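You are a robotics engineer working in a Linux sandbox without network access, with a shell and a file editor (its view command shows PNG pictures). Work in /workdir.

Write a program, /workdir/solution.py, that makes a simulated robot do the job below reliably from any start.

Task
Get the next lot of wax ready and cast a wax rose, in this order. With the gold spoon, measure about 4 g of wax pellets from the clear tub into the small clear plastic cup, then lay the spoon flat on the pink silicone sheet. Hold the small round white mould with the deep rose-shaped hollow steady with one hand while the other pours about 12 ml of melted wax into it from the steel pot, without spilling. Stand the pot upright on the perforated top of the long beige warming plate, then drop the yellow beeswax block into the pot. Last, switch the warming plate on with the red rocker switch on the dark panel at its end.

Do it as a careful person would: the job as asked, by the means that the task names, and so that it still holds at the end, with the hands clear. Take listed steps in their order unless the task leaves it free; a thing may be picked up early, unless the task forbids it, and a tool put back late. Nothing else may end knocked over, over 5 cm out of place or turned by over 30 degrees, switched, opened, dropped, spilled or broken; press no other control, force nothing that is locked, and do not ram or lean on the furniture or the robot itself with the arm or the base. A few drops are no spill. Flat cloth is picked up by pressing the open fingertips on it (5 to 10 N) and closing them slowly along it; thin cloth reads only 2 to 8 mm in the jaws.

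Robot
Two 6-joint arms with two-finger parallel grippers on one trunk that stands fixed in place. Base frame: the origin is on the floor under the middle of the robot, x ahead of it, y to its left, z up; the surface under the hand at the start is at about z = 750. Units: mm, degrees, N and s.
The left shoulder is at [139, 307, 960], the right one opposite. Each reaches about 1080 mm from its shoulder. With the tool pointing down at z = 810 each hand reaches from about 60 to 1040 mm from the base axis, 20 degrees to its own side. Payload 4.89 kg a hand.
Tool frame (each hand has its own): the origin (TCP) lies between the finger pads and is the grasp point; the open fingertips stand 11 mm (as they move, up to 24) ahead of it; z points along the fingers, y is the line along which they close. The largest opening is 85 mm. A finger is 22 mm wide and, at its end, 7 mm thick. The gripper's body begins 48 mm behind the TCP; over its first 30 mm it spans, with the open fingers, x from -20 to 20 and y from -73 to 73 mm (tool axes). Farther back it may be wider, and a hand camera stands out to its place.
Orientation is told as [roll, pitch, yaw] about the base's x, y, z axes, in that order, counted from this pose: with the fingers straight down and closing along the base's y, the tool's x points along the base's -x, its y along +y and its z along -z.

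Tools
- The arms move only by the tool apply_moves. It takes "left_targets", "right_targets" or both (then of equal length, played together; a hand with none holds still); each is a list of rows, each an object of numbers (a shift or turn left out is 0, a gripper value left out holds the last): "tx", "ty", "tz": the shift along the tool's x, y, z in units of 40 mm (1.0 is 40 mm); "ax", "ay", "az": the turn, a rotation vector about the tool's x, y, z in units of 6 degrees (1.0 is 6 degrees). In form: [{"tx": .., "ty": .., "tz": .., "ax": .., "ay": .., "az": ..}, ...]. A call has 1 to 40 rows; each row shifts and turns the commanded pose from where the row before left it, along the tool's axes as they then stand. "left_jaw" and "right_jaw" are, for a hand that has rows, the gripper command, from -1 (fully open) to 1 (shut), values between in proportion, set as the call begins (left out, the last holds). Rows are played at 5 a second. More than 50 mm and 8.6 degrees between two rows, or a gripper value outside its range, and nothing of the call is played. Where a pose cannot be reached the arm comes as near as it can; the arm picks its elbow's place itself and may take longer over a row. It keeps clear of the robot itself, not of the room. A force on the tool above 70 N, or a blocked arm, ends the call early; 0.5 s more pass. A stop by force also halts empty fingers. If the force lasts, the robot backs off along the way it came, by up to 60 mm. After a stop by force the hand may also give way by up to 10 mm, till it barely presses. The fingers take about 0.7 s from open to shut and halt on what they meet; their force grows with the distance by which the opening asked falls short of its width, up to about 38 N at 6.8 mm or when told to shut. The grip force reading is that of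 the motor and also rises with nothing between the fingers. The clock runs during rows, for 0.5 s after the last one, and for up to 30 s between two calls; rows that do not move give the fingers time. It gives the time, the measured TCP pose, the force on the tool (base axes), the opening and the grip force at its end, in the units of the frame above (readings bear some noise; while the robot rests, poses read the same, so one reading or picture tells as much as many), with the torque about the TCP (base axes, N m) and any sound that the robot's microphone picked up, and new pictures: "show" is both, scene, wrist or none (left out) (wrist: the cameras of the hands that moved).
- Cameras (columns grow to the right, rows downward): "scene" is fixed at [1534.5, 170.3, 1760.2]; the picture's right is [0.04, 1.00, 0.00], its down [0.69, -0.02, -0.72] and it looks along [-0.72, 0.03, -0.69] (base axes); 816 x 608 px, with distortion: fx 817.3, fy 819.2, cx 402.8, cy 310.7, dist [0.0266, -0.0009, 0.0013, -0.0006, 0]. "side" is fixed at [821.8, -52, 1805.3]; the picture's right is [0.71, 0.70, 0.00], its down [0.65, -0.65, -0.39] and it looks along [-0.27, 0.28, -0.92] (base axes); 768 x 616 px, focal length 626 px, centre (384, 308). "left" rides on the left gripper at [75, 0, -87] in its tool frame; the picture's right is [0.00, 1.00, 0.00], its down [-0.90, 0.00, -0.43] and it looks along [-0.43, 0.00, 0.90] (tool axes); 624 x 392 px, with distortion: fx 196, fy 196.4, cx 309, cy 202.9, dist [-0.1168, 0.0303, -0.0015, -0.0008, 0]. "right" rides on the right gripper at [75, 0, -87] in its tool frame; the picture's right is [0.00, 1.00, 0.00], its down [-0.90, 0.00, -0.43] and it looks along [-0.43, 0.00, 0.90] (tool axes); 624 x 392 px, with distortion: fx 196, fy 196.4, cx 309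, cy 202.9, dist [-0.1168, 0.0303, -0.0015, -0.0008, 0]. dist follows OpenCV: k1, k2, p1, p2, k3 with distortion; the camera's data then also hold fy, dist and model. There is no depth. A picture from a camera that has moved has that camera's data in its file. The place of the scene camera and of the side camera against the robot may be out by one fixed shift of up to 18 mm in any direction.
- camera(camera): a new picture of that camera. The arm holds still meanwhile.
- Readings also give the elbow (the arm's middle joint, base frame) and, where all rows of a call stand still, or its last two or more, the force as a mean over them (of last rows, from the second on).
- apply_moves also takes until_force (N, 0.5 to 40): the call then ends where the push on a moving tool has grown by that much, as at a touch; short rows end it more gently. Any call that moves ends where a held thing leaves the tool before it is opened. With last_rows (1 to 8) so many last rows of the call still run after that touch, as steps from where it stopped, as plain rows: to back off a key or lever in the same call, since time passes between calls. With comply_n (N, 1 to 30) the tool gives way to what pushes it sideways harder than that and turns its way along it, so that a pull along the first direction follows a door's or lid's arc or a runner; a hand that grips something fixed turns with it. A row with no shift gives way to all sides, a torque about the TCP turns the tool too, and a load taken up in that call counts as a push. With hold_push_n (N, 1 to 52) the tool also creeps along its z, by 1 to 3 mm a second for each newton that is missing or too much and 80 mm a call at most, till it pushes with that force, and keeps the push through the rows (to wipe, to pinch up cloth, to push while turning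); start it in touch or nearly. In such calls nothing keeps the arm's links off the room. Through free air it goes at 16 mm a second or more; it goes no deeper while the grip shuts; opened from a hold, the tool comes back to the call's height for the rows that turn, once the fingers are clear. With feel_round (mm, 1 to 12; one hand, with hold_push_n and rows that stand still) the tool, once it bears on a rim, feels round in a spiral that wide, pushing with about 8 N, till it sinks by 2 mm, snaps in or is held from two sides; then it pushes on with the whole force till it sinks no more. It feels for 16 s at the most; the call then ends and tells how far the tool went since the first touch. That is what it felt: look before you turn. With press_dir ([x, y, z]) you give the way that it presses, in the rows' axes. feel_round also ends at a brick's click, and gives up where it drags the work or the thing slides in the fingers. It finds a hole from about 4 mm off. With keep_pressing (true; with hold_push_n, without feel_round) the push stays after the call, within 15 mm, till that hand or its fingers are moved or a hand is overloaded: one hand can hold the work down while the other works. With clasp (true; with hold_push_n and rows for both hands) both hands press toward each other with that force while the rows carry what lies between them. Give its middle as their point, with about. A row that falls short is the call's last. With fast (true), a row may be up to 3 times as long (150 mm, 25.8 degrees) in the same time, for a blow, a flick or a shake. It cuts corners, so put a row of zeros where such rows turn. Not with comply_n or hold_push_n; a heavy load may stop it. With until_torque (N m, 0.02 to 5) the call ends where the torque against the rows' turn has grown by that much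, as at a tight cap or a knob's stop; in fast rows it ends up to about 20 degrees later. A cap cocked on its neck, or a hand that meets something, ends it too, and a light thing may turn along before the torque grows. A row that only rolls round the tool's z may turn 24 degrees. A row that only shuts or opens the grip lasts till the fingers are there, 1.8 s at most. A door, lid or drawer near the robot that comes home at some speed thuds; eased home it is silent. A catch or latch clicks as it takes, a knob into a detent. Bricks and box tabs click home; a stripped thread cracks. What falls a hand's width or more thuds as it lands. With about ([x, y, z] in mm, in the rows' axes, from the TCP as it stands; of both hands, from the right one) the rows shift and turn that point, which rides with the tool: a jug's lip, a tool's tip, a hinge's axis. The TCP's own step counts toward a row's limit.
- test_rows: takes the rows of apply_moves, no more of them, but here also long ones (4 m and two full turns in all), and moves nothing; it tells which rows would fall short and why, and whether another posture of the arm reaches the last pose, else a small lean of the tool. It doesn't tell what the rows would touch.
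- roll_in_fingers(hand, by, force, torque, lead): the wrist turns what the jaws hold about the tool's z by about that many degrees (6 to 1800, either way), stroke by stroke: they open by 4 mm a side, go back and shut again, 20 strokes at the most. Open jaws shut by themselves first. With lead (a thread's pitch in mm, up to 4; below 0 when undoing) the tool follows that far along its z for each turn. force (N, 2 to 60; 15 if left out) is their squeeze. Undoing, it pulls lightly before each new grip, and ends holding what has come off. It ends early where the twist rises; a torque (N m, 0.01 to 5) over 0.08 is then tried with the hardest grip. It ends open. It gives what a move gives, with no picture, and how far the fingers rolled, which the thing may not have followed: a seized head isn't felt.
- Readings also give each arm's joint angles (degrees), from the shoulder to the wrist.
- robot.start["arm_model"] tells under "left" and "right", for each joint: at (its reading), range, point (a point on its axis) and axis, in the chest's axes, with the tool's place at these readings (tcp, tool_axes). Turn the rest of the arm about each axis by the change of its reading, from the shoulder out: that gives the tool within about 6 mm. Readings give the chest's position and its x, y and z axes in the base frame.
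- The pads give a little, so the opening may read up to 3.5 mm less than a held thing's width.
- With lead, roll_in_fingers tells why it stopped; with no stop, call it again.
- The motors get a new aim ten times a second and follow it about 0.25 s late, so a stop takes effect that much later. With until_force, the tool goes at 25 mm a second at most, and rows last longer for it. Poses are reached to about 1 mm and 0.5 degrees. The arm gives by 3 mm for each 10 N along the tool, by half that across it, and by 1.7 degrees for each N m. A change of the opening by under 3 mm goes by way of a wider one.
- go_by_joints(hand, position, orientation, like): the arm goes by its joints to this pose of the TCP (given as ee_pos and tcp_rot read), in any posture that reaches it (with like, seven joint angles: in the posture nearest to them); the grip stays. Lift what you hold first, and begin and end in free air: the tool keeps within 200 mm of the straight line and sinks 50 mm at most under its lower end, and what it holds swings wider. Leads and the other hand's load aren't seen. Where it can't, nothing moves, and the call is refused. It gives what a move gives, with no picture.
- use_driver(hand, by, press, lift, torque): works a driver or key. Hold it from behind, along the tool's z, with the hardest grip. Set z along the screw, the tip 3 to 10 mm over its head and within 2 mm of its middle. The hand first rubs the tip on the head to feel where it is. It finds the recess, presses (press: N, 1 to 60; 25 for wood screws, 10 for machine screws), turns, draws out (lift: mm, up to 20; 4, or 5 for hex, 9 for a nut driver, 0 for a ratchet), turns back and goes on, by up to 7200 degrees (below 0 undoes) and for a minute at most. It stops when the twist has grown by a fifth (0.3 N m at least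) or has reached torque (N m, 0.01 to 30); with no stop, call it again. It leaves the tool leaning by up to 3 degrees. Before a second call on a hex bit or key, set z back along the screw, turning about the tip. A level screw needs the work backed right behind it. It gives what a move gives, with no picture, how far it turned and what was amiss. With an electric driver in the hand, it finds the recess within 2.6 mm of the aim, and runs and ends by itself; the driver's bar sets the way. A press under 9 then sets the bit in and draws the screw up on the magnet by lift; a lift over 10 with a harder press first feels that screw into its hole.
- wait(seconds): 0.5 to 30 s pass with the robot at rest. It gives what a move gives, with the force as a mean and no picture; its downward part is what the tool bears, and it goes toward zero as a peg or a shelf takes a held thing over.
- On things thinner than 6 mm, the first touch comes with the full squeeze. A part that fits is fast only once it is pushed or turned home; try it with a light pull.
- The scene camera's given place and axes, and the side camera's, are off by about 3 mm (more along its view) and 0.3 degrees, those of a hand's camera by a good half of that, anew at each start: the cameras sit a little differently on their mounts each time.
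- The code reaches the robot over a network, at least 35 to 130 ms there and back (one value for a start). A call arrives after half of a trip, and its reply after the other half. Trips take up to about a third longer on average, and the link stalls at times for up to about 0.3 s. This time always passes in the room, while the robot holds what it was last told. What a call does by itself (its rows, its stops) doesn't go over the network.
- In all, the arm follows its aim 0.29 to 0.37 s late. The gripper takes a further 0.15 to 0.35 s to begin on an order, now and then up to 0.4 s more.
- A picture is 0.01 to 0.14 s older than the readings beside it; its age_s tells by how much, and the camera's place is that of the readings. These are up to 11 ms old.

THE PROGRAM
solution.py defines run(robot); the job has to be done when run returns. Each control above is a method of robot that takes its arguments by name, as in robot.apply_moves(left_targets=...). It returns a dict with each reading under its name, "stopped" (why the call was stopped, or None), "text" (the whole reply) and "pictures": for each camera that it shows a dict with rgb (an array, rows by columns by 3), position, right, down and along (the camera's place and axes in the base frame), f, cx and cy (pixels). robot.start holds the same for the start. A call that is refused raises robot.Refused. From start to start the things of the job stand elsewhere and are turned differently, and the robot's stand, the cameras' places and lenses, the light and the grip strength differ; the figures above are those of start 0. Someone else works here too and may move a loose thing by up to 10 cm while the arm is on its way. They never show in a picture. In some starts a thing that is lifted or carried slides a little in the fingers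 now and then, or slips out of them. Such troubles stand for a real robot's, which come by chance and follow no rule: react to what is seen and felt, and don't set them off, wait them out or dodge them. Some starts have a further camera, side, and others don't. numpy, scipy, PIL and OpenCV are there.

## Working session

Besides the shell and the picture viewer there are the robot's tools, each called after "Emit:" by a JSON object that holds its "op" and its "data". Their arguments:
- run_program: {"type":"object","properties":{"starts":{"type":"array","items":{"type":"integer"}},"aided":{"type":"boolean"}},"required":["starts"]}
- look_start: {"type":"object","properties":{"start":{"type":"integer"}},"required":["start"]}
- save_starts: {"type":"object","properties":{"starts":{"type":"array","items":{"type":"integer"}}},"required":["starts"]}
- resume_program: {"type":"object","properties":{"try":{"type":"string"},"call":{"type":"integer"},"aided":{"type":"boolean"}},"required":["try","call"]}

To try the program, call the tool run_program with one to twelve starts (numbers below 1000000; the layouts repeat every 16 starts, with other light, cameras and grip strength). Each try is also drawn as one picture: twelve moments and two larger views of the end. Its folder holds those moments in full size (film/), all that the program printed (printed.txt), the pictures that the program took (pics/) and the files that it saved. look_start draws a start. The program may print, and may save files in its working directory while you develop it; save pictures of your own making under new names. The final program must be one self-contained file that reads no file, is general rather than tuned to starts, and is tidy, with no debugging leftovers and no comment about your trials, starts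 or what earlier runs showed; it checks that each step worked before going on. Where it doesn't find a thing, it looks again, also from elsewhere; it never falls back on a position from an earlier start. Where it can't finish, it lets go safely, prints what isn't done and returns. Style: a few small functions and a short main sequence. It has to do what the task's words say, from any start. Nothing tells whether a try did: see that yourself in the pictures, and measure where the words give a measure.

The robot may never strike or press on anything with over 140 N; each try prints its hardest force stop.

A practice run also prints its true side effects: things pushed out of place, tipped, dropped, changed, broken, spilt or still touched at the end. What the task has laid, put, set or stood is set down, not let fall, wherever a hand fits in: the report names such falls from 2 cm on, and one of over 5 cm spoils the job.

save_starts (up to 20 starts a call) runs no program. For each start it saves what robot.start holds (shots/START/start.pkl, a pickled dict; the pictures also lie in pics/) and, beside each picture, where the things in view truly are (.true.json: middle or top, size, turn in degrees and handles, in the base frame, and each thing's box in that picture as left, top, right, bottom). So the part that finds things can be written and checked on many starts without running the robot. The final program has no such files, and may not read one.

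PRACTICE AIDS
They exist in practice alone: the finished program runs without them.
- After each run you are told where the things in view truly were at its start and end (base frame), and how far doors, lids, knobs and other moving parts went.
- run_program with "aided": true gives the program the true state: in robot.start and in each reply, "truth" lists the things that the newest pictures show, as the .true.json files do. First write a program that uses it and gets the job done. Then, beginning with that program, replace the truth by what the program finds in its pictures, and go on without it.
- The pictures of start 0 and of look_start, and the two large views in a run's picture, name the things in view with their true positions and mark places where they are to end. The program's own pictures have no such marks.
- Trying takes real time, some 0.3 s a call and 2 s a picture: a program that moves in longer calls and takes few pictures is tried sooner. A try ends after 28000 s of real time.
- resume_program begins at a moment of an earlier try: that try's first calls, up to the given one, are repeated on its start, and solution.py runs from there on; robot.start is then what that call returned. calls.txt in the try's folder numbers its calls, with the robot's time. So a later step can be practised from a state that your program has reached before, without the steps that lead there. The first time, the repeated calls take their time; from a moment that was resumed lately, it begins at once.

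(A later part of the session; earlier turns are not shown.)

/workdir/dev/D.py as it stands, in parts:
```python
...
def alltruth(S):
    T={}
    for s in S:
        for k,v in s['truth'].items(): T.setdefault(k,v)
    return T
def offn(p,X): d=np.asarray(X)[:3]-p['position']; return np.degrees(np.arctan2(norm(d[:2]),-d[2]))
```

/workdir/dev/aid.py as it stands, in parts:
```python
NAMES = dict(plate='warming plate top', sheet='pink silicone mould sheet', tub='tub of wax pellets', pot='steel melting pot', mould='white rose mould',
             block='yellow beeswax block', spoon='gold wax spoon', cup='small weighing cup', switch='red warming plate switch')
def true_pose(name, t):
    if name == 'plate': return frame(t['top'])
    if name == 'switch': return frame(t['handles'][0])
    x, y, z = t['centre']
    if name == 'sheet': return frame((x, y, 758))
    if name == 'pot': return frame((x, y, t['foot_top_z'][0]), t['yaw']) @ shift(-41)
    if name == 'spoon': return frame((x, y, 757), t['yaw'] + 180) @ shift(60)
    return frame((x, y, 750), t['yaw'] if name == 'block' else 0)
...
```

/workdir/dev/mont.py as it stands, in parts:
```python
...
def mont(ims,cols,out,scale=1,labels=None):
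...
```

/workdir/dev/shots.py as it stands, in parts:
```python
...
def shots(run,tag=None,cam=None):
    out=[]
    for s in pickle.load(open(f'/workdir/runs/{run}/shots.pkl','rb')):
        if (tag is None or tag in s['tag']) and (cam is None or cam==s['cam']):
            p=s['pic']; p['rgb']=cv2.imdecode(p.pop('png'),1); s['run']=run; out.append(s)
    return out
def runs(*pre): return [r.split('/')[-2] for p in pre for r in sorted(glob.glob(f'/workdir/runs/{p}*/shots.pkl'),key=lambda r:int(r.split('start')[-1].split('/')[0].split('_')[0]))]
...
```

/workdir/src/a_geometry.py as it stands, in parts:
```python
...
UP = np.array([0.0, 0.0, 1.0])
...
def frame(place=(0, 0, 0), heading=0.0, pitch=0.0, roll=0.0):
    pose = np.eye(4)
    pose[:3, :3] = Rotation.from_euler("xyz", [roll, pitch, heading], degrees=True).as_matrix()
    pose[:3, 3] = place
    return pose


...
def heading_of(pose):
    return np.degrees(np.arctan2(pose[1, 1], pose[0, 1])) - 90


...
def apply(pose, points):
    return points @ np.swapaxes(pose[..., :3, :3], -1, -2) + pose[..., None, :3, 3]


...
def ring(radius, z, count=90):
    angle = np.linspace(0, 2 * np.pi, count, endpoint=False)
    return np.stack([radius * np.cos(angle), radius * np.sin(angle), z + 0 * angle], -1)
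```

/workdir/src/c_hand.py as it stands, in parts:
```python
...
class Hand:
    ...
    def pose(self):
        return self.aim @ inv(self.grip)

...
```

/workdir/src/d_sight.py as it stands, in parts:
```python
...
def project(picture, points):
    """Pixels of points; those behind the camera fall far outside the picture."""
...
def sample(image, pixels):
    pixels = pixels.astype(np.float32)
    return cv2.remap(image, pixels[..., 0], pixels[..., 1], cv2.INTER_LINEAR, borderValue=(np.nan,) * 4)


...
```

View /tmp/a.png

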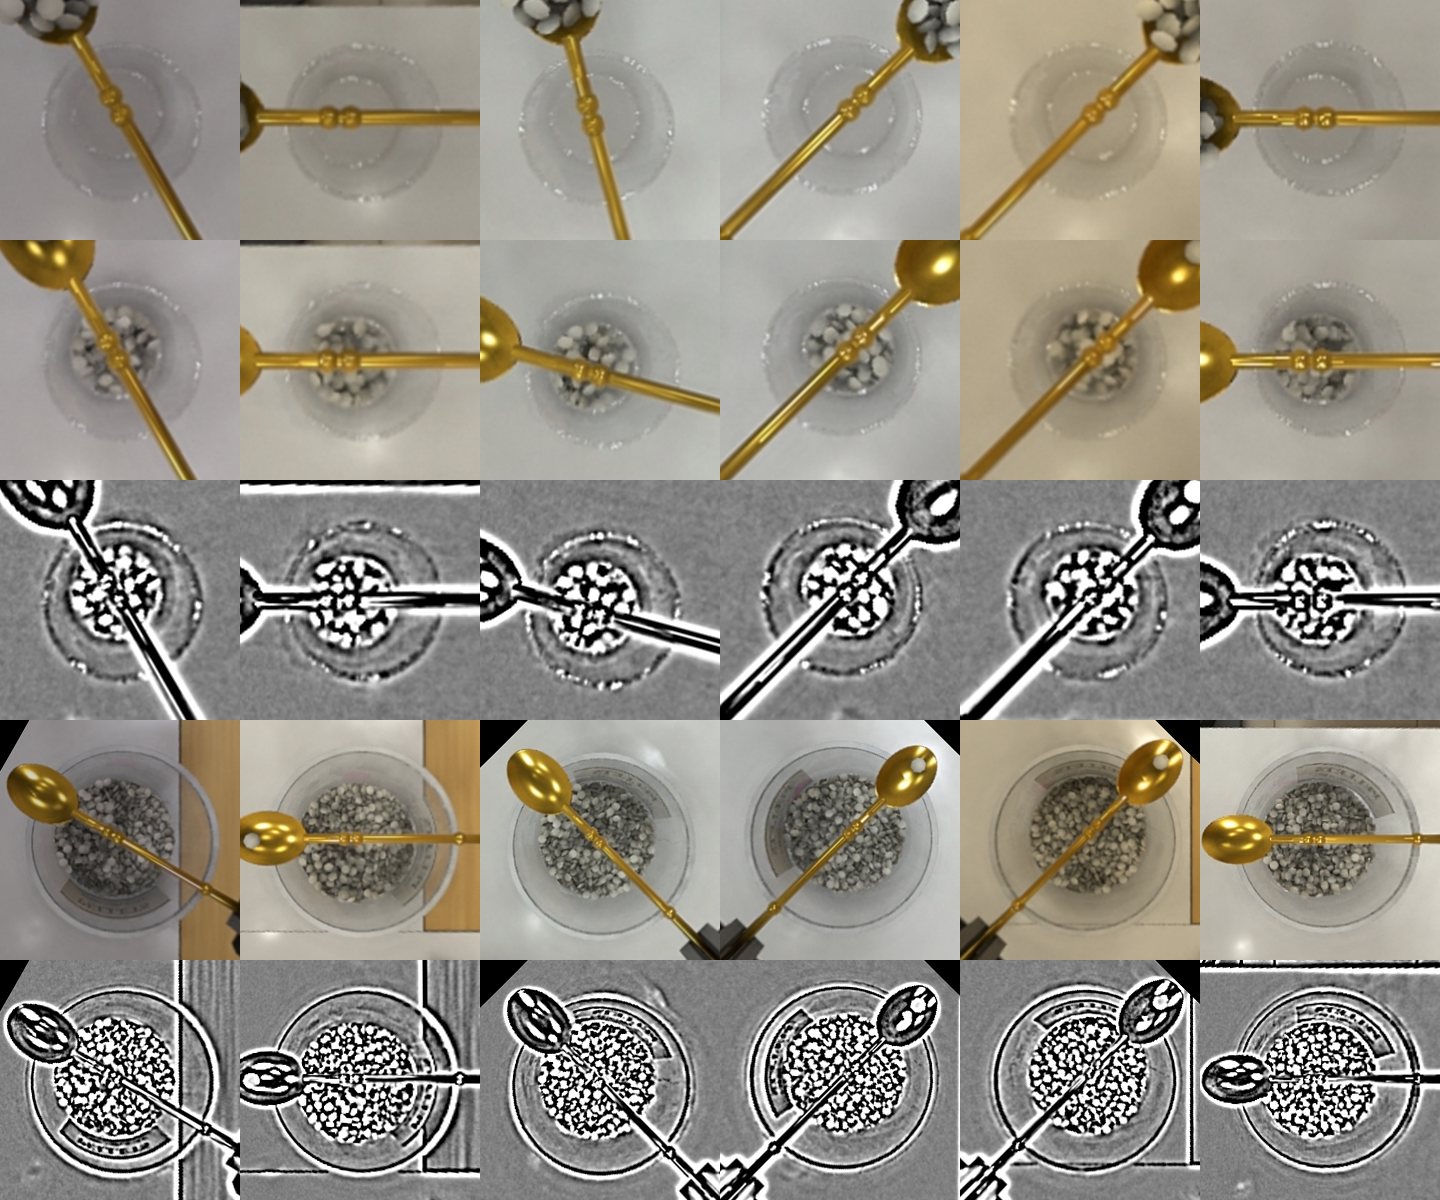

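```bash
cd /workdir; cat > src/e_find.py <<'E'

# ---------------------------------------------------------------- finding things
# A thing is a few flat shapes, each at its own height and each standing out from its margin in some quality.
# A shape gives the distance to its edge, negative inside.

def blur(image, sigma):
    return cv2.GaussianBlur(image, (0, 0), sigma)


def ramp(value, low, high):
    return np.clip((value - low) / (high - low), 0, 1)


def qualities(picture):
    """For each pixel, from 0 to 1, how dark, how yellow and so on it is beside the white table."""
    if "qualities" not in picture:
        colours = np.log(blur(picture["rgb"].astype(np.float32), 0.7) + 12)
        light = colours.mean(2)
        bench = colours[:240].reshape(-1, 3)
        red, green, blue = cv2.split(colours - np.median(bench[bench[:, 2] > np.percentile(bench[:, 2], 60)], 0))
        dark, detail = ramp(-(red + green + blue) / 3, 0.1, 0.5), light - blur(light, 1.5)
        rough, grain = blur(abs(detail), 1), np.percentile(blur(abs(detail), 1)[dark < 0.3], 30)
        picture["qualities"] = {
            "dark": dark, "yellow": ramp(green - blue, 0.2, 0.9), "pink": ramp(blue - green, 0.1, 0.25) * ramp(red - green, 0.2, 0.5),
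            "red": ramp(red - np.maximum(green, blue), 0.3, 0.7), "dots": ramp(-detail, 0, 0.04),
            "rough": ramp(rough, 2 * grain, 0.012), "grainy": ramp(blur(abs(detail), 1.5), 0.004, 0.016) * dark,
            "faint": ramp(rough, 1.3 * grain, 3.5 * grain) * (1 - ramp(cv2.dilate(rough, np.ones((5, 5))), 0.02, 0.04))}
    return picture["qualities"]


def disc(radius, lobes=0.0):
    return lambda x, y: np.hypot(x, y) - radius - lobes * np.cos(5 * np.arctan2(y, x))


def hoop(radius, half_width):
    return lambda x, y: abs(np.hypot(x, y) - radius) - half_width


def box(half_x, half_y):
    return lambda x, y: np.maximum(abs(x) - half_x, abs(y) - half_y)


def spoon_shape(x, y):
    return np.minimum(np.hypot(x / 1.48, y) - 10.5, box(62, np.where(x < -118, 4, 2.2))(x + 75, y))


def rim_shape(x, y):
    return np.hypot(x, y) - np.maximum(67.2, 74 - 0.35 * abs(x))


def wires_shape(x, y):
    return box(55, 3)(x - 132, abs(y) - np.interp(x, (70, 190), (16, 11)))


def holes_shape(x, y):
    return disc(2)(x - 13 * np.clip(np.round(x / 13), -2, 2), y - 13.5 * np.clip(np.round(y / 13.5), -5, 5))


# name: (how far it extends, its headings, [(shape, height, quality, margin)])
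LOOKS = {"plate": (85, range(-12, 13, 3), [(holes_shape, 0, "dots", 14)]),
         "sheet": (160, range(-45, 46, 3), [(box(108, 79), 0, "pink", 20)]),
         "tub": (62, [0], [(disc(41), 27, "grainy", 12), (hoop(50, 2.5), 70, "rough", 6)]),
         "pot": (200, range(0, 360, 4), [(rim_shape, 61.5, "dark", 14), (wires_shape, 68, "rough", 10)]),
         "mould": (36, range(0, 72, 12), [(disc(24.5, 2), 36, "dark", 6)]),
         "block": (38, range(0, 180, 10), [(box(22.5, 15), 16, "yellow", 8)]),
         "spoon": (148, range(0, 360, 3), [(spoon_shape, -2, "yellow", 8)]),
         "cup": (38, [0], [(hoop(25.5, 2), 45, "faint", 8)])}


def plan_points(count, scale):
    steps = scale * np.arange(-count, count + 1)
    return np.stack(np.meshgrid(steps, steps, 0), -1)[:, :, 0]


def match(picture, name, centre, half, scale, headings, allowed=None):
    """How well a thing's shapes stand out at its best pose round a centre, and that pose."""
    extent, _, layers = LOOKS[name]
    inner, outer = int(extent / scale), int(half / scale)
    stencil, places, points = plan_points(inner, scale), plan_points(outer, scale) + centre, plan_points(inner + outer, scale) + centre
    smoothing = 0.4 * scale * picture["f"] / (picture["position"][2] - centre[2])
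    scores = np.zeros((len(headings), *places.shape[:2]))
    for shape, height, quality, margin in layers:
        plan = np.nan_to_num(sample(blur(qualities(picture)[quality], smoothing), project(picture, points + height * UP)))
        for score, heading in zip(scores, headings):
            edge = shape(*np.moveaxis(apply(frame(heading=-heading), stencil)[..., :2], -1, 0))
            inside, around = ramp(-edge, -scale / 2, scale / 2), ramp(margin - edge, -scale / 2, scale / 2)
            kernel = inside / inside.sum() - (around - inside) / (around - inside).sum()
            score += cv2.matchTemplate(plan, kernel.astype(np.float32), cv2.TM_CCORR) / len(layers)
    if allowed:
        scores *= allowed(places)
    turn, row, column = np.unravel_index(scores.argmax(), scores.shape)
    return scores.max(), frame(places[row, column], headings[turn])
E
(python3 /tmp/ev.py pot > /tmp/o1 &) ; for n in tub cup; do echo $n; python3 /tmp/ev.py $n; done; sleep 15; cat /tmp/o1
```

```text
tub
0  |  9° 0.31/0.31 f0.26sp e3,-6 | * 3° 0.39/0.40 f0.21tu e1,1 | * 4° 0.39/0.39 f0.23tu e1,1 | * 4° 0.38/0.39 f0.23tu e-0,1 | * 4° 0.37/0.38 f0.22tu e1,1 0.09s
1  | 20° 0.28/0.28 f0.28cu e6,7 | * 4° 0.44/0.45 f0.27tu e-1,-0 | * 4° 0.42/0.43 f0.18tu e0,2 | * 4° 0.40/0.41 f0.18tu e-0,1 | * 4° 0.40/0.41 f0.18tu e0,0 0.06s
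2  | 13° 0.37/0.38 f0.20tu e-2,1 | 21° 0.27/0.27 f0.22tu e1,-0 | * 4° 0.44/0.44 f0.29tu e3,-0 | * 4° 0.45/0.45 f0.30tu e3,0 | * 4° 0.47/0.48 f0.29sp e3,1 | * 4° 0.46/0.46 f0.29sp e3,1 0.06s
3  | 11° 0.40/0.40 f0.27sp e-1,-5 | * 4° 0.47/0.48 f0.23tu e-1,-1 | * 4° 0.46/0.46 f0.26tu e-1,0 | * 4° 0.45/0.46 f0.26tu e-1,1 | * 4° 0.46/0.46 f0.27tu e-2,1 0.07s
9  | 24° 0.32/0.32 f0.27bl e4,4 | 29° 0.30/0.30 f0.29tu e13,-13 | * 4° 0.46/0.47 f0.23tu e0,2 | * 4° 0.45/0.46 f0.22tu e0,2 | * 4° 0.46/0.47 f0.23tu e-0,3 | * 3° 0.46/0.47 f0.22tu e0,2 0.07s
14  |  7° 0.41/0.42 f0.27tu e-1,4 | 27° 0.26/0.27 f0.25po e1,-13 | * 3° 0.47/0.48 f0.26tu e-3,3 | * 4° 0.47/0.48 f0.28tu e-1,3 | * 4° 0.47/0.47 f0.27tu e-0,3 | * 3° 0.47/0.48 f0.27tu e-1,3 0.06s
4  |  9° 0.39/0.39 f0.27sp e-4,-2 0.07s
5  | 26° 0.27/0.28 f0.27bl e-251,24 | 18° 0.35/0.36 f0.25po e5,-2 | 28° 0.10/0.11 f0.10sp e75,293 0.07s
6  | 18° 0.32/0.32 f0.25sp e1,-6 0.05s
7  | 23° 0.27/0.27 f0.26bl e3,2 0.05s
8  | 28° 0.28/0.28 f0.28cu e-356,-133 | 22° 0.35/0.35 f0.20tu e-5,2 0.07s
10  |  5° 0.31/0.31 f0.22tu e-6,-1 0.07s
11  | 26° 0.29/0.29 f0.25bl e2,-8 | 22° 0.24/0.25 f0.24po e5,-2 | 25° 0.16/0.16 f0.16tu e49,-3 0.07s
12  | 10° 0.37/0.38 f0.28sp e-5,-0 0.06s
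13  | 10° 0.41/0.41 f0.26sp e-3,1 0.06s
15  | 31° 0.27/0.27 f0.27bl e-259,69 | 16° 0.24/0.25 f0.24po e-149,-266 | 29° 0.13/0.13 f0.13sp e69,339 0.06s
17  | 20° 0.27/0.27 f0.27cu e2,2 0.05s
18  | 13° 0.34/0.34 f0.22tu e-2,-4 | 21° 0.29/0.29 f0.23po e1,7 0.06s
cup
0  | 26° 0.29/0.29 f0.29bl e-52,114 | 17° 0.24/0.25 f0.24sp e-173,113 | * 4° 0.39/0.39 f0.29bl e2,2 | * 4° 0.43/0.43 f0.31bl e2,-0 | * 4° 0.37/0.37 f0.28bl e3,1 | * 4° 0.35/0.35 f0.27bl e3,1 0.07s
1  | 10° 0.30/0.31 f0.30sp e77,188 | * 4° 0.41/0.42 f0.29bl e3,1 | * 4° 0.42/0.42 f0.29bl e2,2 | * 4° 0.42/0.42 f0.31bl e1,2 | * 4° 0.40/0.40 f0.29bl e2,3 0.05s
2  | 29° 0.30/0.30 f0.25mo e-0,5 | 16° 0.27/0.27 f0.21tu e3,-5 | * 4° 0.38/0.38 f0.19bl e3,-1 | * 4° 0.41/0.41 f0.14cu e4,2 | * 4° 0.29/0.29 f0.15bl e3,2 | * 4° 0.34/0.34 f0.15bl e2,1 0.05s
3  | 31° 0.34/0.34 f0.34po e-39,-178 | 20° 0.26/0.26 f0.21bl e-2,-6 | * 4° 0.35/0.35 f0.21po e-1,2 | * 4° 0.38/0.38 f0.23po e-0,2 | * 4° 0.38/0.38 f0.20po e0,2 | * 4° 0.38/0.38 f0.22po e-0,-1 0.05s
9  | 28° 0.31/0.33 f0.31sp e-48,169 | 31° 0.30/0.30 f0.18tu e-3,-3 | * 4° 0.38/0.38 f0.20cu e1,4 | * 4° 0.43/0.44 f0.18cu e1,2 | * 4° 0.41/0.42 f0.20cu e2,3 | * 3° 0.41/0.41 f0.18cu e1,1 0.07s
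14  | 31° 0.30/0.30 f0.30po e-178,-261 | 31° 0.21/0.21 f0.21cu e-19,15 | * 4° 0.42/0.42 f0.14sp e-0,3 | * 4° 0.37/0.37 f0.15sp e-1,4 | * 4° 0.37/0.38 f0.16cu e1,3 | * 4° 0.40/0.40 f0.15cu e-0,4 0.05s
4  | 24° 0.28/0.28 f0.28bl e-258,-51 | 25° 0.20/0.20 f0.20cu e56,-84 0.05s
5  | 30° 0.25/0.25 f0.25po e-12,-235 | 10° 0.27/0.28 f0.27bl e-131,-60 0.05s
6  | 25° 0.19/0.19 f0.19sp e-310,-99 | 31° 0.20/0.19 f0.20cu e12,19 0.05s
7  | 23° 0.31/0.32 f0.31sp e-73,260 | 29° 0.23/0.23 f0.23tu e32,352 0.05s
8  | 20° 0.26/0.26 f0.21bl e-2,-6 | 15° 0.26/0.26 f0.26sp e7,78 0.05s
10  | 21° 0.23/0.23 f0.23sp e-72,-170 | 30° 0.24/0.25 f0.24sp e-71,-193 | 26° 0.25/0.25 f0.25sh e68,163 0.05s
11  | 30° 0.30/0.29 f0.30po e-93,-180 | 20° 0.34/0.35 f0.34sp e-43,369 0.05s
12  | 32° 0.22/0.22 f0.22bl e-234,-102 | 21° 0.24/0.24 f0.24sp e-181,111 | 24° 0.20/0.19 f0.20sh e87,267 0.04s
13  | 29° 0.28/0.28 f0.28po e-114,-203 | 20° 0.26/0.26 f0.25po e0,-5 0.05s
15  | 27° 0.24/0.24 f0.24po e-6,5 | 20° 0.26/0.27 f0.26sp e-53,286 0.05s
17  | 10° 0.25/0.25 f0.25sp e76,188 0.05s
18  | 29° 0.35/0.36 f0.24bl e1,6 | 16° 0.31/0.32 f0.31sp e-5,-3 0.05s
```

```bash
cd /workdir; cat > /tmp/cache.py <<'E'
import sys; sys.path.insert(0,'/workdir')
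from dev.D import *
import pickle
VIEW=dict(plate=[],sheet=['lay_spoon/approach'],tub=['scoop/approach'],pot=['take_pot/pick_up','drop_block/approach'],mould=['hold_mould/locate'],block=['drop_block/pick_up'],spoon=['measure_pellets/pick_up'],cup=['tip_into_cup/approach'])
def cases(name,maxoff=32,pre=('010','011')):
    for r in runs(*pre):
        S=shots(r); T=alltruth(S)
        for s in S:
            if not ('survey' in s['tag'] or any(v in s['tag'] for v in VIEW[name])): continue
            P=tp(s,name)
            if P is None:
                if NAMES[name] not in T: continue
                P=true_pose(name,T[NAMES[name]])
            p=s['pic']; o=offn(p,P[:3,3]); uv=project(p,P[:3,3]+[0,0,40*(name!='plate')])
            if o>maxoff or uv[1]<20: continue
            yield r.split('start')[1],s,P,o,{n:true_pose(n,{**T,**s['truth']}[NAMES[n]]) for n in NAMES if NAMES[n] in T}
E
cat > /tmp/c1.py <<'E'
exec(open('/tmp/cache.py').read())
C=list(cases('cup'))
def score(p,D=1.5,op=3,lo=0,hi=.015,top=.15,k=1,sb=.7,R=26):
    h=p['position'][2]-795; scale=h/220; c=np.array([*p['position'][:2],795]); n=200
    l=np.log(p['rgb'].astype(np.float32).mean(2)+12)
    if op: l=cv2.morphologyEx(blur(l,.5),cv2.MORPH_OPEN,np.ones((op,op)))
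    X=plan_points(n,scale)+c; L=sample(blur(l,sb),project(p,X)); 
    def at(v): return cv2.warpAffine(L,np.array([[1,0,v[0]],[0,1,v[1]]]),L.shape,flags=cv2.INTER_LINEAR|cv2.WARP_INVERSE_MAP,borderValue=np.nan)
    S=0
    for d in ring(1,0,32):
        a,b,c=(at(d*(R/scale+o)) for o in(-D,D,3*D))
        S=S+np.nan_to_num(ramp(b-a-k*abs(c-b),lo,hi)*(b-a<top))/32
    return S,X
def run(**kw):
    R=[]
    for r,s,P,o,T in C:
        S,X=score(s['pic'],**kw); S=S*(X[...,0]>280)*(X[...,0]<T['plate'][0,3]-60)*(X[...,1]<660); d=norm(X[...,:2]-P[:2,3],axis=-1)
        i=np.unravel_index((S*(d<12)).argmax(),S.shape); j=np.unravel_index((S*(d>12)).argmax(),S.shape)
        near=min(T,key=lambda n:norm(T[n][:2,3]-X[j][:2]))
        R.append((r,'survey' in s['tag'],o,S[i],S[j],near,d[i]))
    return R
def summ(R):
    for sv in (1,0):
        t=np.array([x[3] for x in R if x[1]==sv]); f=np.array([x[4] for x in R if x[1]==sv]); print('  t min %.2f med %.2f | f med %.2f max %.2f %s| wins %d/%d err %.1f'%(t.min(),np.median(t),np.median(f),f.max(),[x[5] for x in R if x[1]==sv][f.argmax()],(t>f).sum(),len(t),max(x[6] for x in R if x[1]==sv)),end='')
    print()
for kw in [{},dict(op=0),dict(k=2),dict(k=2,op=0),dict(D=2,k=2),dict(D=2,k=2,hi=.025),dict(D=1,k=2,hi=.01),dict(k=2,R=27),dict(k=2,top=.08),dict(k=3,D=2,R=27)]:
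    print(kw); summ(run(**kw))
E
python3 /tmp/c1.py
```

```text
{}
  t min 0.56 med 0.75 | f med 0.79 max 0.96 block| wins 12/31 err 11.9  t min 0.73 med 0.88 | f med 0.55 max 0.80 block| wins 24/24 err 4.9
{'op': 0}
  t min 0.56 med 0.73 | f med 0.77 max 0.95 block| wins 10/31 err 11.4  t min 0.69 med 0.79 | f med 0.52 max 0.81 block| wins 22/24 err 4.9
{'k': 2}
  t min 0.37 med 0.67 | f med 0.54 max 0.70 cup| wins 23/31 err 11.8  t min 0.51 med 0.62 | f med 0.34 max 0.38 spoon| wins 24/24 err 5.2
{'k': 2, 'op': 0}
  t min 0.35 med 0.64 | f med 0.52 max 0.67 cup| wins 22/31 err 11.0  t min 0.55 med 0.60 | f med 0.33 max 0.41 block| wins 24/24 err 5.4
{'D': 2, 'k': 2}
  t min 0.47 med 0.71 | f med 0.64 max 0.80 cup| wins 21/31 err 11.1  t min 0.63 med 0.77 | f med 0.39 max 0.52 block| wins 24/24 err 5.4
{'D': 2, 'k': 2, 'hi': 0.025}
  t min 0.42 med 0.70 | f med 0.55 max 0.73 cup| wins 25/31 err 11.1  t min 0.58 med 0.71 | f med 0.34 max 0.46 block| wins 24/24 err 5.7
{'D': 1, 'k': 2, 'hi': 0.01}
  t min 0.29 med 0.55 | f med 0.46 max 0.55 mould| wins 22/31 err 10.2  t min 0.40 med 0.48 | f med 0.33 max 0.37 cup| wins 24/24 err 5.4
{'k': 2, 'R': 27}
  t min 0.40 med 0.70 | f med 0.53 max 0.64 cup| wins 27/31 err 11.6  t min 0.61 med 0.78 | f med 0.35 max 0.40 spoon| wins 24/24 err 3.5
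{'k': 2, 'top': 0.08}
  t min 0.30 med 0.56 | f med 0.49 max 0.59 cup| wins 22/31 err 10.1  t min 0.43 med 0.54 | f med 0.31 max 0.36 block| wins 24/24 err 5.2
{'k': 3, 'D': 2, 'R': 27}
  t min 0.33 med 0.69 | f med 0.52 max 0.63 cup| wins 25/31 err 10.8  t min 0.56 med 0.73 | f med 0.31 max 0.37 spoon| wins 24/24 err 3.3
```

```bash
cd /workdir; cat /tmp/o1; cat > /tmp/ev.py <<'E'
exec(open('/tmp/cache.py').read())
import time
def evaluate(name,C,tol=20,show=False):
    R=[]
    for r,s,P,o,T in C:
        p=s['pic']; p.pop('qualities',None); h=p['position'][2]-P[2,3]-LOOKS[name][2][0][1]; c=np.array([*p['position'][:2],P[2,3]]); hs=LOOKS[name][1]
        zone=lambda X:(X[...,0]>280)&(X[...,0]<(950 if name in('plate','sheet') or P[2,3]>800 else T['plate'][0,3]-60))&(X[...,1]<660)
        sc=max(h/170,LOOKS[name][0]/45); d=(hs[1]-hs[0]) if len(hs)>1 else 0
        t,Q=match(p,name,P[:3,3]+[1.3,.7,0],tol,sc,hs)
        t2,Q=match(p,name,Q[:3,3],6,h/260,heading_of(Q)+np.linspace(-d,d,9 if d else 1))
        f,F=match(p,name,c,h*.9,sc,hs,lambda X:zone(X)&(norm(X[...,:2]-P[:2,3],axis=-1)>tol+LOOKS[name][0]/3))
        e=inv(P)@Q; near=min(T,key=lambda n:norm(T[n][:2,3]-F[:2,3])); per={'block':180,'sheet':180}.get(name,360)
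        R.append(('s' if 'survey' in s['tag'] else s['tag'][:9],t,t2,f,near,*(Q-P)[:2,3],(heading_of(e)+per/2)%per-per/2 if name!='mould' else 0,r,o))
        if show: print(R[-1][0],r,'%.0f° t %.2f %.2f f %.2f %s e %.1f %.1f %.1f'%(o,*R[-1][1:8]))
    for k in sorted({x[0] for x in R}):
        Z=[x for x in R if x[0]==k]; t,t2,f=(np.array([x[i] for x in Z]) for i in(1,2,3)); e=np.array([x[5:8] for x in Z])
        print('%s %-9s t %.2f/%.2f fine %.2f/%.2f | f %.2f/%.2f %s | wins %d/%d | e mean %s sd %s max %s'%(name,k,t.min(),np.median(t),t2.min(),np.median(t2),np.median(f),f.max(),Z[f.argmax()][4],(t>f).sum(),len(t),e.mean(0),e.std(0),abs(e).max(0)))
if __name__=='__main__':
    for n in sys.argv[1:]: evaluate(n,cases(n))
E
python3 /tmp/ev.py plate sheet mould block spoon
```

```text
0  |  7° 0.45/0.46 f0.40po e1,-9,3 | 30° 0.41/0.44 f0.37po e-4,-3,1 | *21° 0.50/0.59 f0.40po e-2,-4,1 | * 7° 0.31/0.33 f0.27pl e-4,-1,67 0.37s
1  |  3° 0.50/0.52 f0.45po e2,-8,1 | 30° 0.45/0.48 f0.42po e12,-2,-1 | *20° 0.50/0.59 f0.42po e-4,-2,0 | * 6° 0.32/0.35 f0.26pl e-7,0,67 0.35s
2  | 18° 0.54/0.56 f0.47po e2,0,1 | 17° 0.58/0.62 f0.48po e1,-1,1 | *21° 0.50/0.57 f0.41po e-8,-1,1 | * 6° 0.36/0.39 f0.29pl e2,2,0 0.42s
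3  | 15° 0.40/0.42 f0.34po e5,-6,1 | *21° 0.51/0.56 f0.36po e1,-2,0 0.44s
9  | 22° 0.44/0.46 f0.41po e9,10,-3 | *21° 0.45/0.50 f0.36po e3,1,0 0.37s
14  | 18° 0.48/0.50 f0.41po e10,6,-1 | 14° 0.53/0.55 f0.46po e6,1,-0 | *21° 0.42/0.47 f0.34po e4,-1,1 | * 7° 0.32/0.34 f0.28pl e1,-1,173 0.34s
4  | 17° 0.43/0.44 f0.37po e5,-8,2 | *21° 0.55/0.60 f0.43po e-1,-1,0 0.34s
5  |  7° 0.50/0.52 f0.42po e-2,-6,1 | 29° 0.43/0.47 f0.40po e-10,-2,0 | *21° 0.56/0.63 f0.46po e-3,1,0 0.28s
6  | 13° 0.44/0.48 f0.34po e6,-1,1 | *21° 0.46/0.52 f0.36po e3,-1,1 0.30s
7  | 14° 0.38/0.42 f0.33po e11,2,0 | 25° 0.42/0.44 f0.37po e8,-2,1 | *21° 0.41/0.47 f0.35po e-10,1,-1 0.26s
8  | 14° 0.46/0.48 f0.39po e-0,-9,1 | 31° 0.44/0.46 f0.41po e-7,-1,-1 | *20° 0.55/0.62 f0.44po e-4,1,0 0.32s
10  | 11° 0.50/0.53 f0.43po e1,6,-2 | 32° 0.41/0.44 f0.36po e9,7,-1 | *22° 0.47/0.54 f0.42po e-9,-1,0 0.35s
11  |  7° 0.43/0.45 f0.33po e1,1,-1 | 31° 0.38/0.41 f0.34tu e9,4,0 | *21° 0.47/0.51 f0.40po e-1,0,0 0.35s
12  |  3° 0.41/0.42 f0.35po e-7,-2,0 | 31° 0.32/0.33 f0.27po e-5,11,-4 | *22° 0.58/0.65 f0.44po e3,-1,0 0.35s
13  |  3° 0.46/0.47 f0.38po e-3,2,-2 | 27° 0.38/0.40 f0.35po e-2,4,-1 | *21° 0.58/0.64 f0.40po e2,1,0 0.35s
15  |  5° 0.46/0.48 f0.38po e10,1,-1 | 29° 0.40/0.41 f0.37po e5,2,1 | *21° 0.53/0.60 f0.39po e5,2,-1 0.27s
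17  |  3° 0.48/0.50 f0.40po e1,-3,-1 | 30° 0.41/0.45 f0.39po e11,-2,-1 | *21° 0.54/0.62 f0.45po e-4,1,0 0.31s
18  | 18° 0.54/0.56 f0.46po e8,-6,3 | 17° 0.59/0.62 f0.52po e3,-4,1 | *21° 0.48/0.57 f0.44po e-8,0,1 0.28s
plate s         t 0.43/0.52 fine 0.52/0.67 | f 0.35/0.40 plate | wins 18/18 | e mean [-6.7 -2.   2.2] sd [1.5 6.3 0. ] max [10.  18.2  2.2]
sheet lay_spoon t 0.76/0.81 fine 0.76/0.84 | f 0.39/0.41 sheet | wins 6/6 | e mean [-1.   1.1  1. ] sd [2.2 1.3 0.4] max [3.9 2.6 1.5]
sheet s         t 0.82/0.85 fine 0.84/0.87 | f 0.42/0.43 sheet | wins 18/18 | e mean [-1.5  0.5  0.5] sd [1.9 1.5 0.4] max [4.2 2.7 0.8]
mould cast_rose t 0.78/0.83 fine 0.79/0.84 | f 0.52/0.54 mould | wins 18/18 | e mean [0.7 0.1 0. ] sd [1.3 1.4 0. ] max [3.3 3.3 0. ]
mould s         t 0.77/0.82 fine 0.78/0.85 | f 0.44/0.50 mould | wins 25/25 | e mean [-1.4 -0.3  0. ] sd [2.  1.4 0. ] max [6.9 3.8 0. ]
block drop_bloc t 0.52/0.56 fine 0.53/0.57 | f 0.18/0.20 cup | wins 4/4 | e mean [-0.1 -0.9 -0.3] sd [0.5 0.5 0.3] max [0.9 1.5 0.5]
block s         t 0.44/0.50 fine 0.45/0.51 | f 0.21/0.27 spoon | wins 29/29 | e mean [-0.8 -1.1  0.1] sd [1.9 2.8 0.8] max [5.  6.4 1.5]
spoon measure_p t 0.44/0.47 fine 0.54/0.58 | f 0.24/0.27 spoon | wins 6/6 | e mean [-0.3  1.  -0.2] sd [2.3 0.9 0.4] max [3.8 2.3 0.5]
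spoon s         t 0.21/0.31 fine 0.23/0.34 | f 0.20/0.23 block | wins 29/30 | e mean [-0.9 -0.2 -0.2] sd [1.6 1.3 0.5] max [3.7 4.2 1.2]
```

```bash
cd /workdir; python3 - <<'E'
s=open('src/e_find.py').read()
s=s.replace("scores = np.zeros((len(headings)","scores = np.ones((len(headings)").replace("score += cv2.matchTemplate(plan, kernel.astype(np.float32), cv2.TM_CCORR) / len(layers)","score *= cv2.matchTemplate(plan, kernel.astype(np.float32), cv2.TM_CCORR).clip(0) ** (1 / len(layers))")
open('src/e_find.py','w').write(s)
s=open('/tmp/ev.py').read().replace("Q[:3,3],6,h/260","Q[:3,3],15 if name=='plate' else 6,h/260"); open('/tmp/ev.py','w').write(s)
E
cat > /tmp/e2.py <<'E'
__name__='x'; exec(open('/tmp/ev.py').read())
q0=qualities
def qualities(p):
    if 'qualities' in p: return p['qualities']
    q=q0(p); colours=np.log(blur(p['rgb'].astype(np.float32),.7)+12); light=colours.mean(2); detail=light-blur(light,1.5)
    bench = colours[:240].reshape(-1, 3); red, green, blue = cv2.split(colours - np.median(bench[bench[:, 2] > np.percentile(bench[:, 2], 60)], 0))
    gy,gx=np.gradient(detail); a,b,c=(blur(v,2) for v in(gx*gx,gy*gy,gx*gy)); mn=np.sqrt(np.maximum((a+b)/2-np.sqrt((a-b)**2/4+c*c),0))
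    plain=1-ramp(abs(green-blue),.15,.3)
    q['g1']=ramp(mn,.001,.004)*q['dark']*plain; q['g2']=ramp(mn,.002,.008)*plain; q['g3']=q['dark']*plain; q['g4']=ramp(mn,.001,.005)*ramp(-(red+green+blue)/3,.2,.4)*plain
    q['y2']=ramp(green-blue,.15,.55); q['brown']=ramp(red-blue,.03,.15)*q['dark']; q['d2']=ramp(-(red+green+blue)/3,.15,.35)
    q['line']=ramp(abs(detail),.004,.03); q['edge']=ramp(np.hypot(*np.gradient(light)),.01,.04)
    return q
if sys.argv[1]=='a':
    C=list(cases('tub',27))
    for k in('g1','g2','g3','g4'):
        LOOKS['tub']=(56,[0],[(disc(41),27,k,12)]); print(k); evaluate('tub',C)
    LOOKS['tub']=(60,[0],[(disc(41),27,'g4',12),(hoop(50,2.5),70,'line',5)]); evaluate('tub',C)
    C=list(cases('spoon',30))
    for k in('yellow','y2'):
        LOOKS['spoon']=(148,range(0,360,3),[(lambda x,y:np.hypot(x/1.48,y)-10.5,-2,k,8),(lambda x,y:box(60,2.5)(x+76,y),-2,k,8)]); evaluate('spoon',C)
else:
    C=[c for c in cases('pot',25)]
    band=lambda w:lambda x,y:np.maximum(rim_shape(x,y),-w-rim_shape(x,y))
    for L in([(rim_shape,61.5,'d2',8)],[(rim_shape,61.5,'brown',8)],[(rim_shape,61.5,'d2',8),(lambda x,y:abs(rim_shape(x,y)+1)-2.5,61.5,'edge',5)]):
        LOOKS['pot']=(200,range(0,360,4),L+[(wires_shape,68,'rough',10)]); evaluate('pot',C)
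E
python3 /tmp/e2.py b > /tmp/o1 & python3 /tmp/e2.py a; wait; cat /tmp/o1
```

```text
g1Traceback (most recent call last):
  File "/tmp/e2.py", line 16, in <module>
    LOOKS['tub']=(56,[0],[(disc(41),27,k,12)]); print(k); evaluate('tub',C)
                                                          ~~~~~~~~^^^^^^^^^
  File "<string>", line 9, in evaluate
  File "/workdir/src/e_find.py", line 83, in match
    plan = np.nan_to_num(sample(blur(qualities(picture)[quality], smoothing), project(picture, points + height * UP)))
                                     ~~~~~~~~~~~~~~~~~~^^^^^^^^^
KeyError: 'g1'
Traceback (most recent call last):
  File "/tmp/e2.py", line 25, in <module>
    LOOKS['pot']=(200,range(0,360,4),L+[(wires_shape,68,'rough',10)]); evaluate('pot',C)
                                                                       ~~~~~~~~^^^^^^^^^
  File "<string>", line 9, in evaluate
  File "/workdir/src/e_find.py", line 83, in match
    plan = np.nan_to_num(sample(blur(qualities(picture)[quality], smoothing), project(picture, points + height * UP)))
                                     ~~~~~~~~~~~~~~~~~~^^^^^^^^^
KeyError: 'd2'
```

```bash
cd /workdir; sed -i 's/^if sys.argv\[1\]==.a.:/import dev.S as M; M.qualities=qualities\n&/' /tmp/e2.py; python3 /tmp/e2.py b > /tmp/o1 & python3 /tmp/e2.py a; wait; cat /tmp/o1
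```

```text
g1
tub measure_p t 0.26/0.38 fine 0.26/0.39 | f 0.40/0.47 tub | wins 6/24 | e mean [0.2 0.3 0. ] sd [15.1 12.2  0. ] max [27.  26.4  0. ]
tub s         t 0.37/0.47 fine 0.37/0.48 | f 0.48/0.52 block | wins 13/23 | e mean [0.2 2.1 0. ] sd [8.8 9.8 0. ] max [22.7 22.2  0. ]
g2
tub measure_p t 0.33/0.39 fine 0.33/0.40 | f 0.40/0.49 tub | wins 11/24 | e mean [2.9 2.5 0. ] sd [4.9 3.8 0. ] max [10.   7.6  0. ]
tub s         t 0.31/0.37 fine 0.33/0.37 | f 0.45/0.60 cup | wins 5/23 | e mean [-4.1 -3.3  0. ] sd [16.  13.1  0. ] max [22.7 20.8  0. ]
g3
tub measure_p t 0.24/0.36 fine 0.26/0.38 | f 0.39/0.48 spoon | wins 3/24 | e mean [-1.4 -1.1  0. ] sd [19.7 12.2  0. ] max [27.  26.4  0. ]
tub s         t 0.35/0.46 fine 0.35/0.47 | f 0.45/0.54 tub | wins 14/23 | e mean [0.1 2.1 0. ] sd [8.7 9.7 0. ] max [22.7 22.2  0. ]
g4
tub measure_p t 0.29/0.43 fine 0.29/0.43 | f 0.41/0.49 tub | wins 17/24 | e mean [-0.5 -0.   0. ] sd [12.1  8.4  0. ] max [27. 18.  0.]
tub s         t 0.39/0.55 fine 0.43/0.55 | f 0.47/0.51 cup | wins 21/23 | e mean [0.3 1.9 0. ] sd [9.2 9.4 0. ] max [24.2 22.2  0. ]
tub measure_p t 0.30/0.36 fine 0.31/0.37 | f 0.14/0.21 tub | wins 24/24 | e mean [0.  1.4 0. ] sd [1.6 1.4 0. ] max [3.4 3.4 0. ]
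tub s         t 0.18/0.30 fine 0.18/0.31 | f 0.22/0.24 tub | wins 21/23 | e mean [-1.1 -1.4  0. ] sd [2.  2.8 0. ] max [4.8 9.3 0. ]
spoon measure_p t 0.34/0.39 fine 0.46/0.52 | f 0.22/0.24 spoon | wins 6/6 | e mean [-0.2  1.1 -0. ] sd [3.1 1.2 0.4] max [5.3 3.2 0.5]
spoon s         t 0.09/0.20 fine 0.11/0.25 | f 0.11/0.18 block | wins 25/26 | e mean [-1.1  0.1 -8.9] sd [ 2.6  1.6 30.2] max [  6.9   4.2 114.7]
spoon measure_p t 0.51/0.56 fine 0.67/0.74 | f 0.34/0.35 spoon | wins 6/6 | e mean [-0.3  0.9 -0.2] sd [2.9 0.9 0.4] max [5.3 2.4 0.5]
spoon s         t 0.23/0.38 fine 0.28/0.46 | f 0.23/0.32 block | wins 26/26 | e mean [-1.1  0.1 -0.2] sd [2.1 1.4 0.6] max [5.3 2.6 1.2]
pot cast_rose t 0.39/0.49 fine 0.43/0.58 | f 0.27/0.34 pot | wins 18/18 | e mean [ 1.8  0.3 -0.1] sd [3.7 6.3 0.8] max [10.8 12.1  2. ]
pot drop_bloc t 0.25/0.27 fine 0.29/0.30 | f 0.22/0.24 plate | wins 4/4 | e mean [ 1.1  0.8 76.5] sd [ 1.7  9.4 61.9] max [  3.8  13.3 174. ]
pot s         t 0.34/0.44 fine 0.38/0.46 | f 0.28/0.34 pot | wins 21/21 | e mean [-0.9 -3.4  0.3] sd [6.2 6.9 1.7] max [13.4 15.4  4. ]
pot cast_rose t 0.44/0.53 fine 0.52/0.61 | f 0.17/0.28 pot | wins 18/18 | e mean [-0.2  0.9 -0.1] sd [1.9 1.3 0.6] max [6.3 3.3 2. ]
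pot drop_bloc t 0.23/0.24 fine 0.26/0.28 | f 0.24/0.26 block | wins 1/4 | e mean [ 0.6  1.5 77. ] sd [ 1.4  2.1 61.9] max [  2.5   3.9 173. ]
pot s         t 0.35/0.44 fine 0.37/0.47 | f 0.27/0.36 cup | wins 21/21 | e mean [-2.4 -0.2  0. ] sd [3.1 2.7 0.8] max [8.6 6.5 2. ]
pot cast_rose t 0.20/0.31 fine 0.33/0.46 | f 0.14/0.16 cup | wins 18/18 | e mean [-0.8  0.9  0.1] sd [2.4 2.1 0.3] max [8.8 4.5 1. ]
pot drop_bloc t 0.18/0.21 fine 0.22/0.27 | f 0.12/0.12 block | wins 4/4 | e mean [0.7 1.3 3. ] sd [  1.4   2.3 109.7] max [  3.2   5.1 173. ]
pot s         t 0.22/0.27 fine 0.25/0.33 | f 0.15/0.16 mould | wins 21/21 | e mean [-1.4 -0.1 -0.2] sd [2.1 1.8 0.7] max [4.5 3.8 1. ]
```

```bash
cd /workdir; cat > /tmp/e3.py <<'E'
exec(open('/tmp/e2.py').read().split("if sys.argv[1]")[0])
ims=[]
for r,i in (('010_start1',2),('011_start13',2),('010_start9',6),('010_start0',6)):
    s=shots(r)[i]; q=qualities(s['pic'])
    ims+=[bgr(s)[:260,100:500]]+[(q[k][:260,100:500]*255).astype(np.uint8) for k in('dark','g4','rough')]
mont(ims,4,'/tmp/a.png',1)
E
python3 /tmp/e3.py
```

```text
(no output)
```

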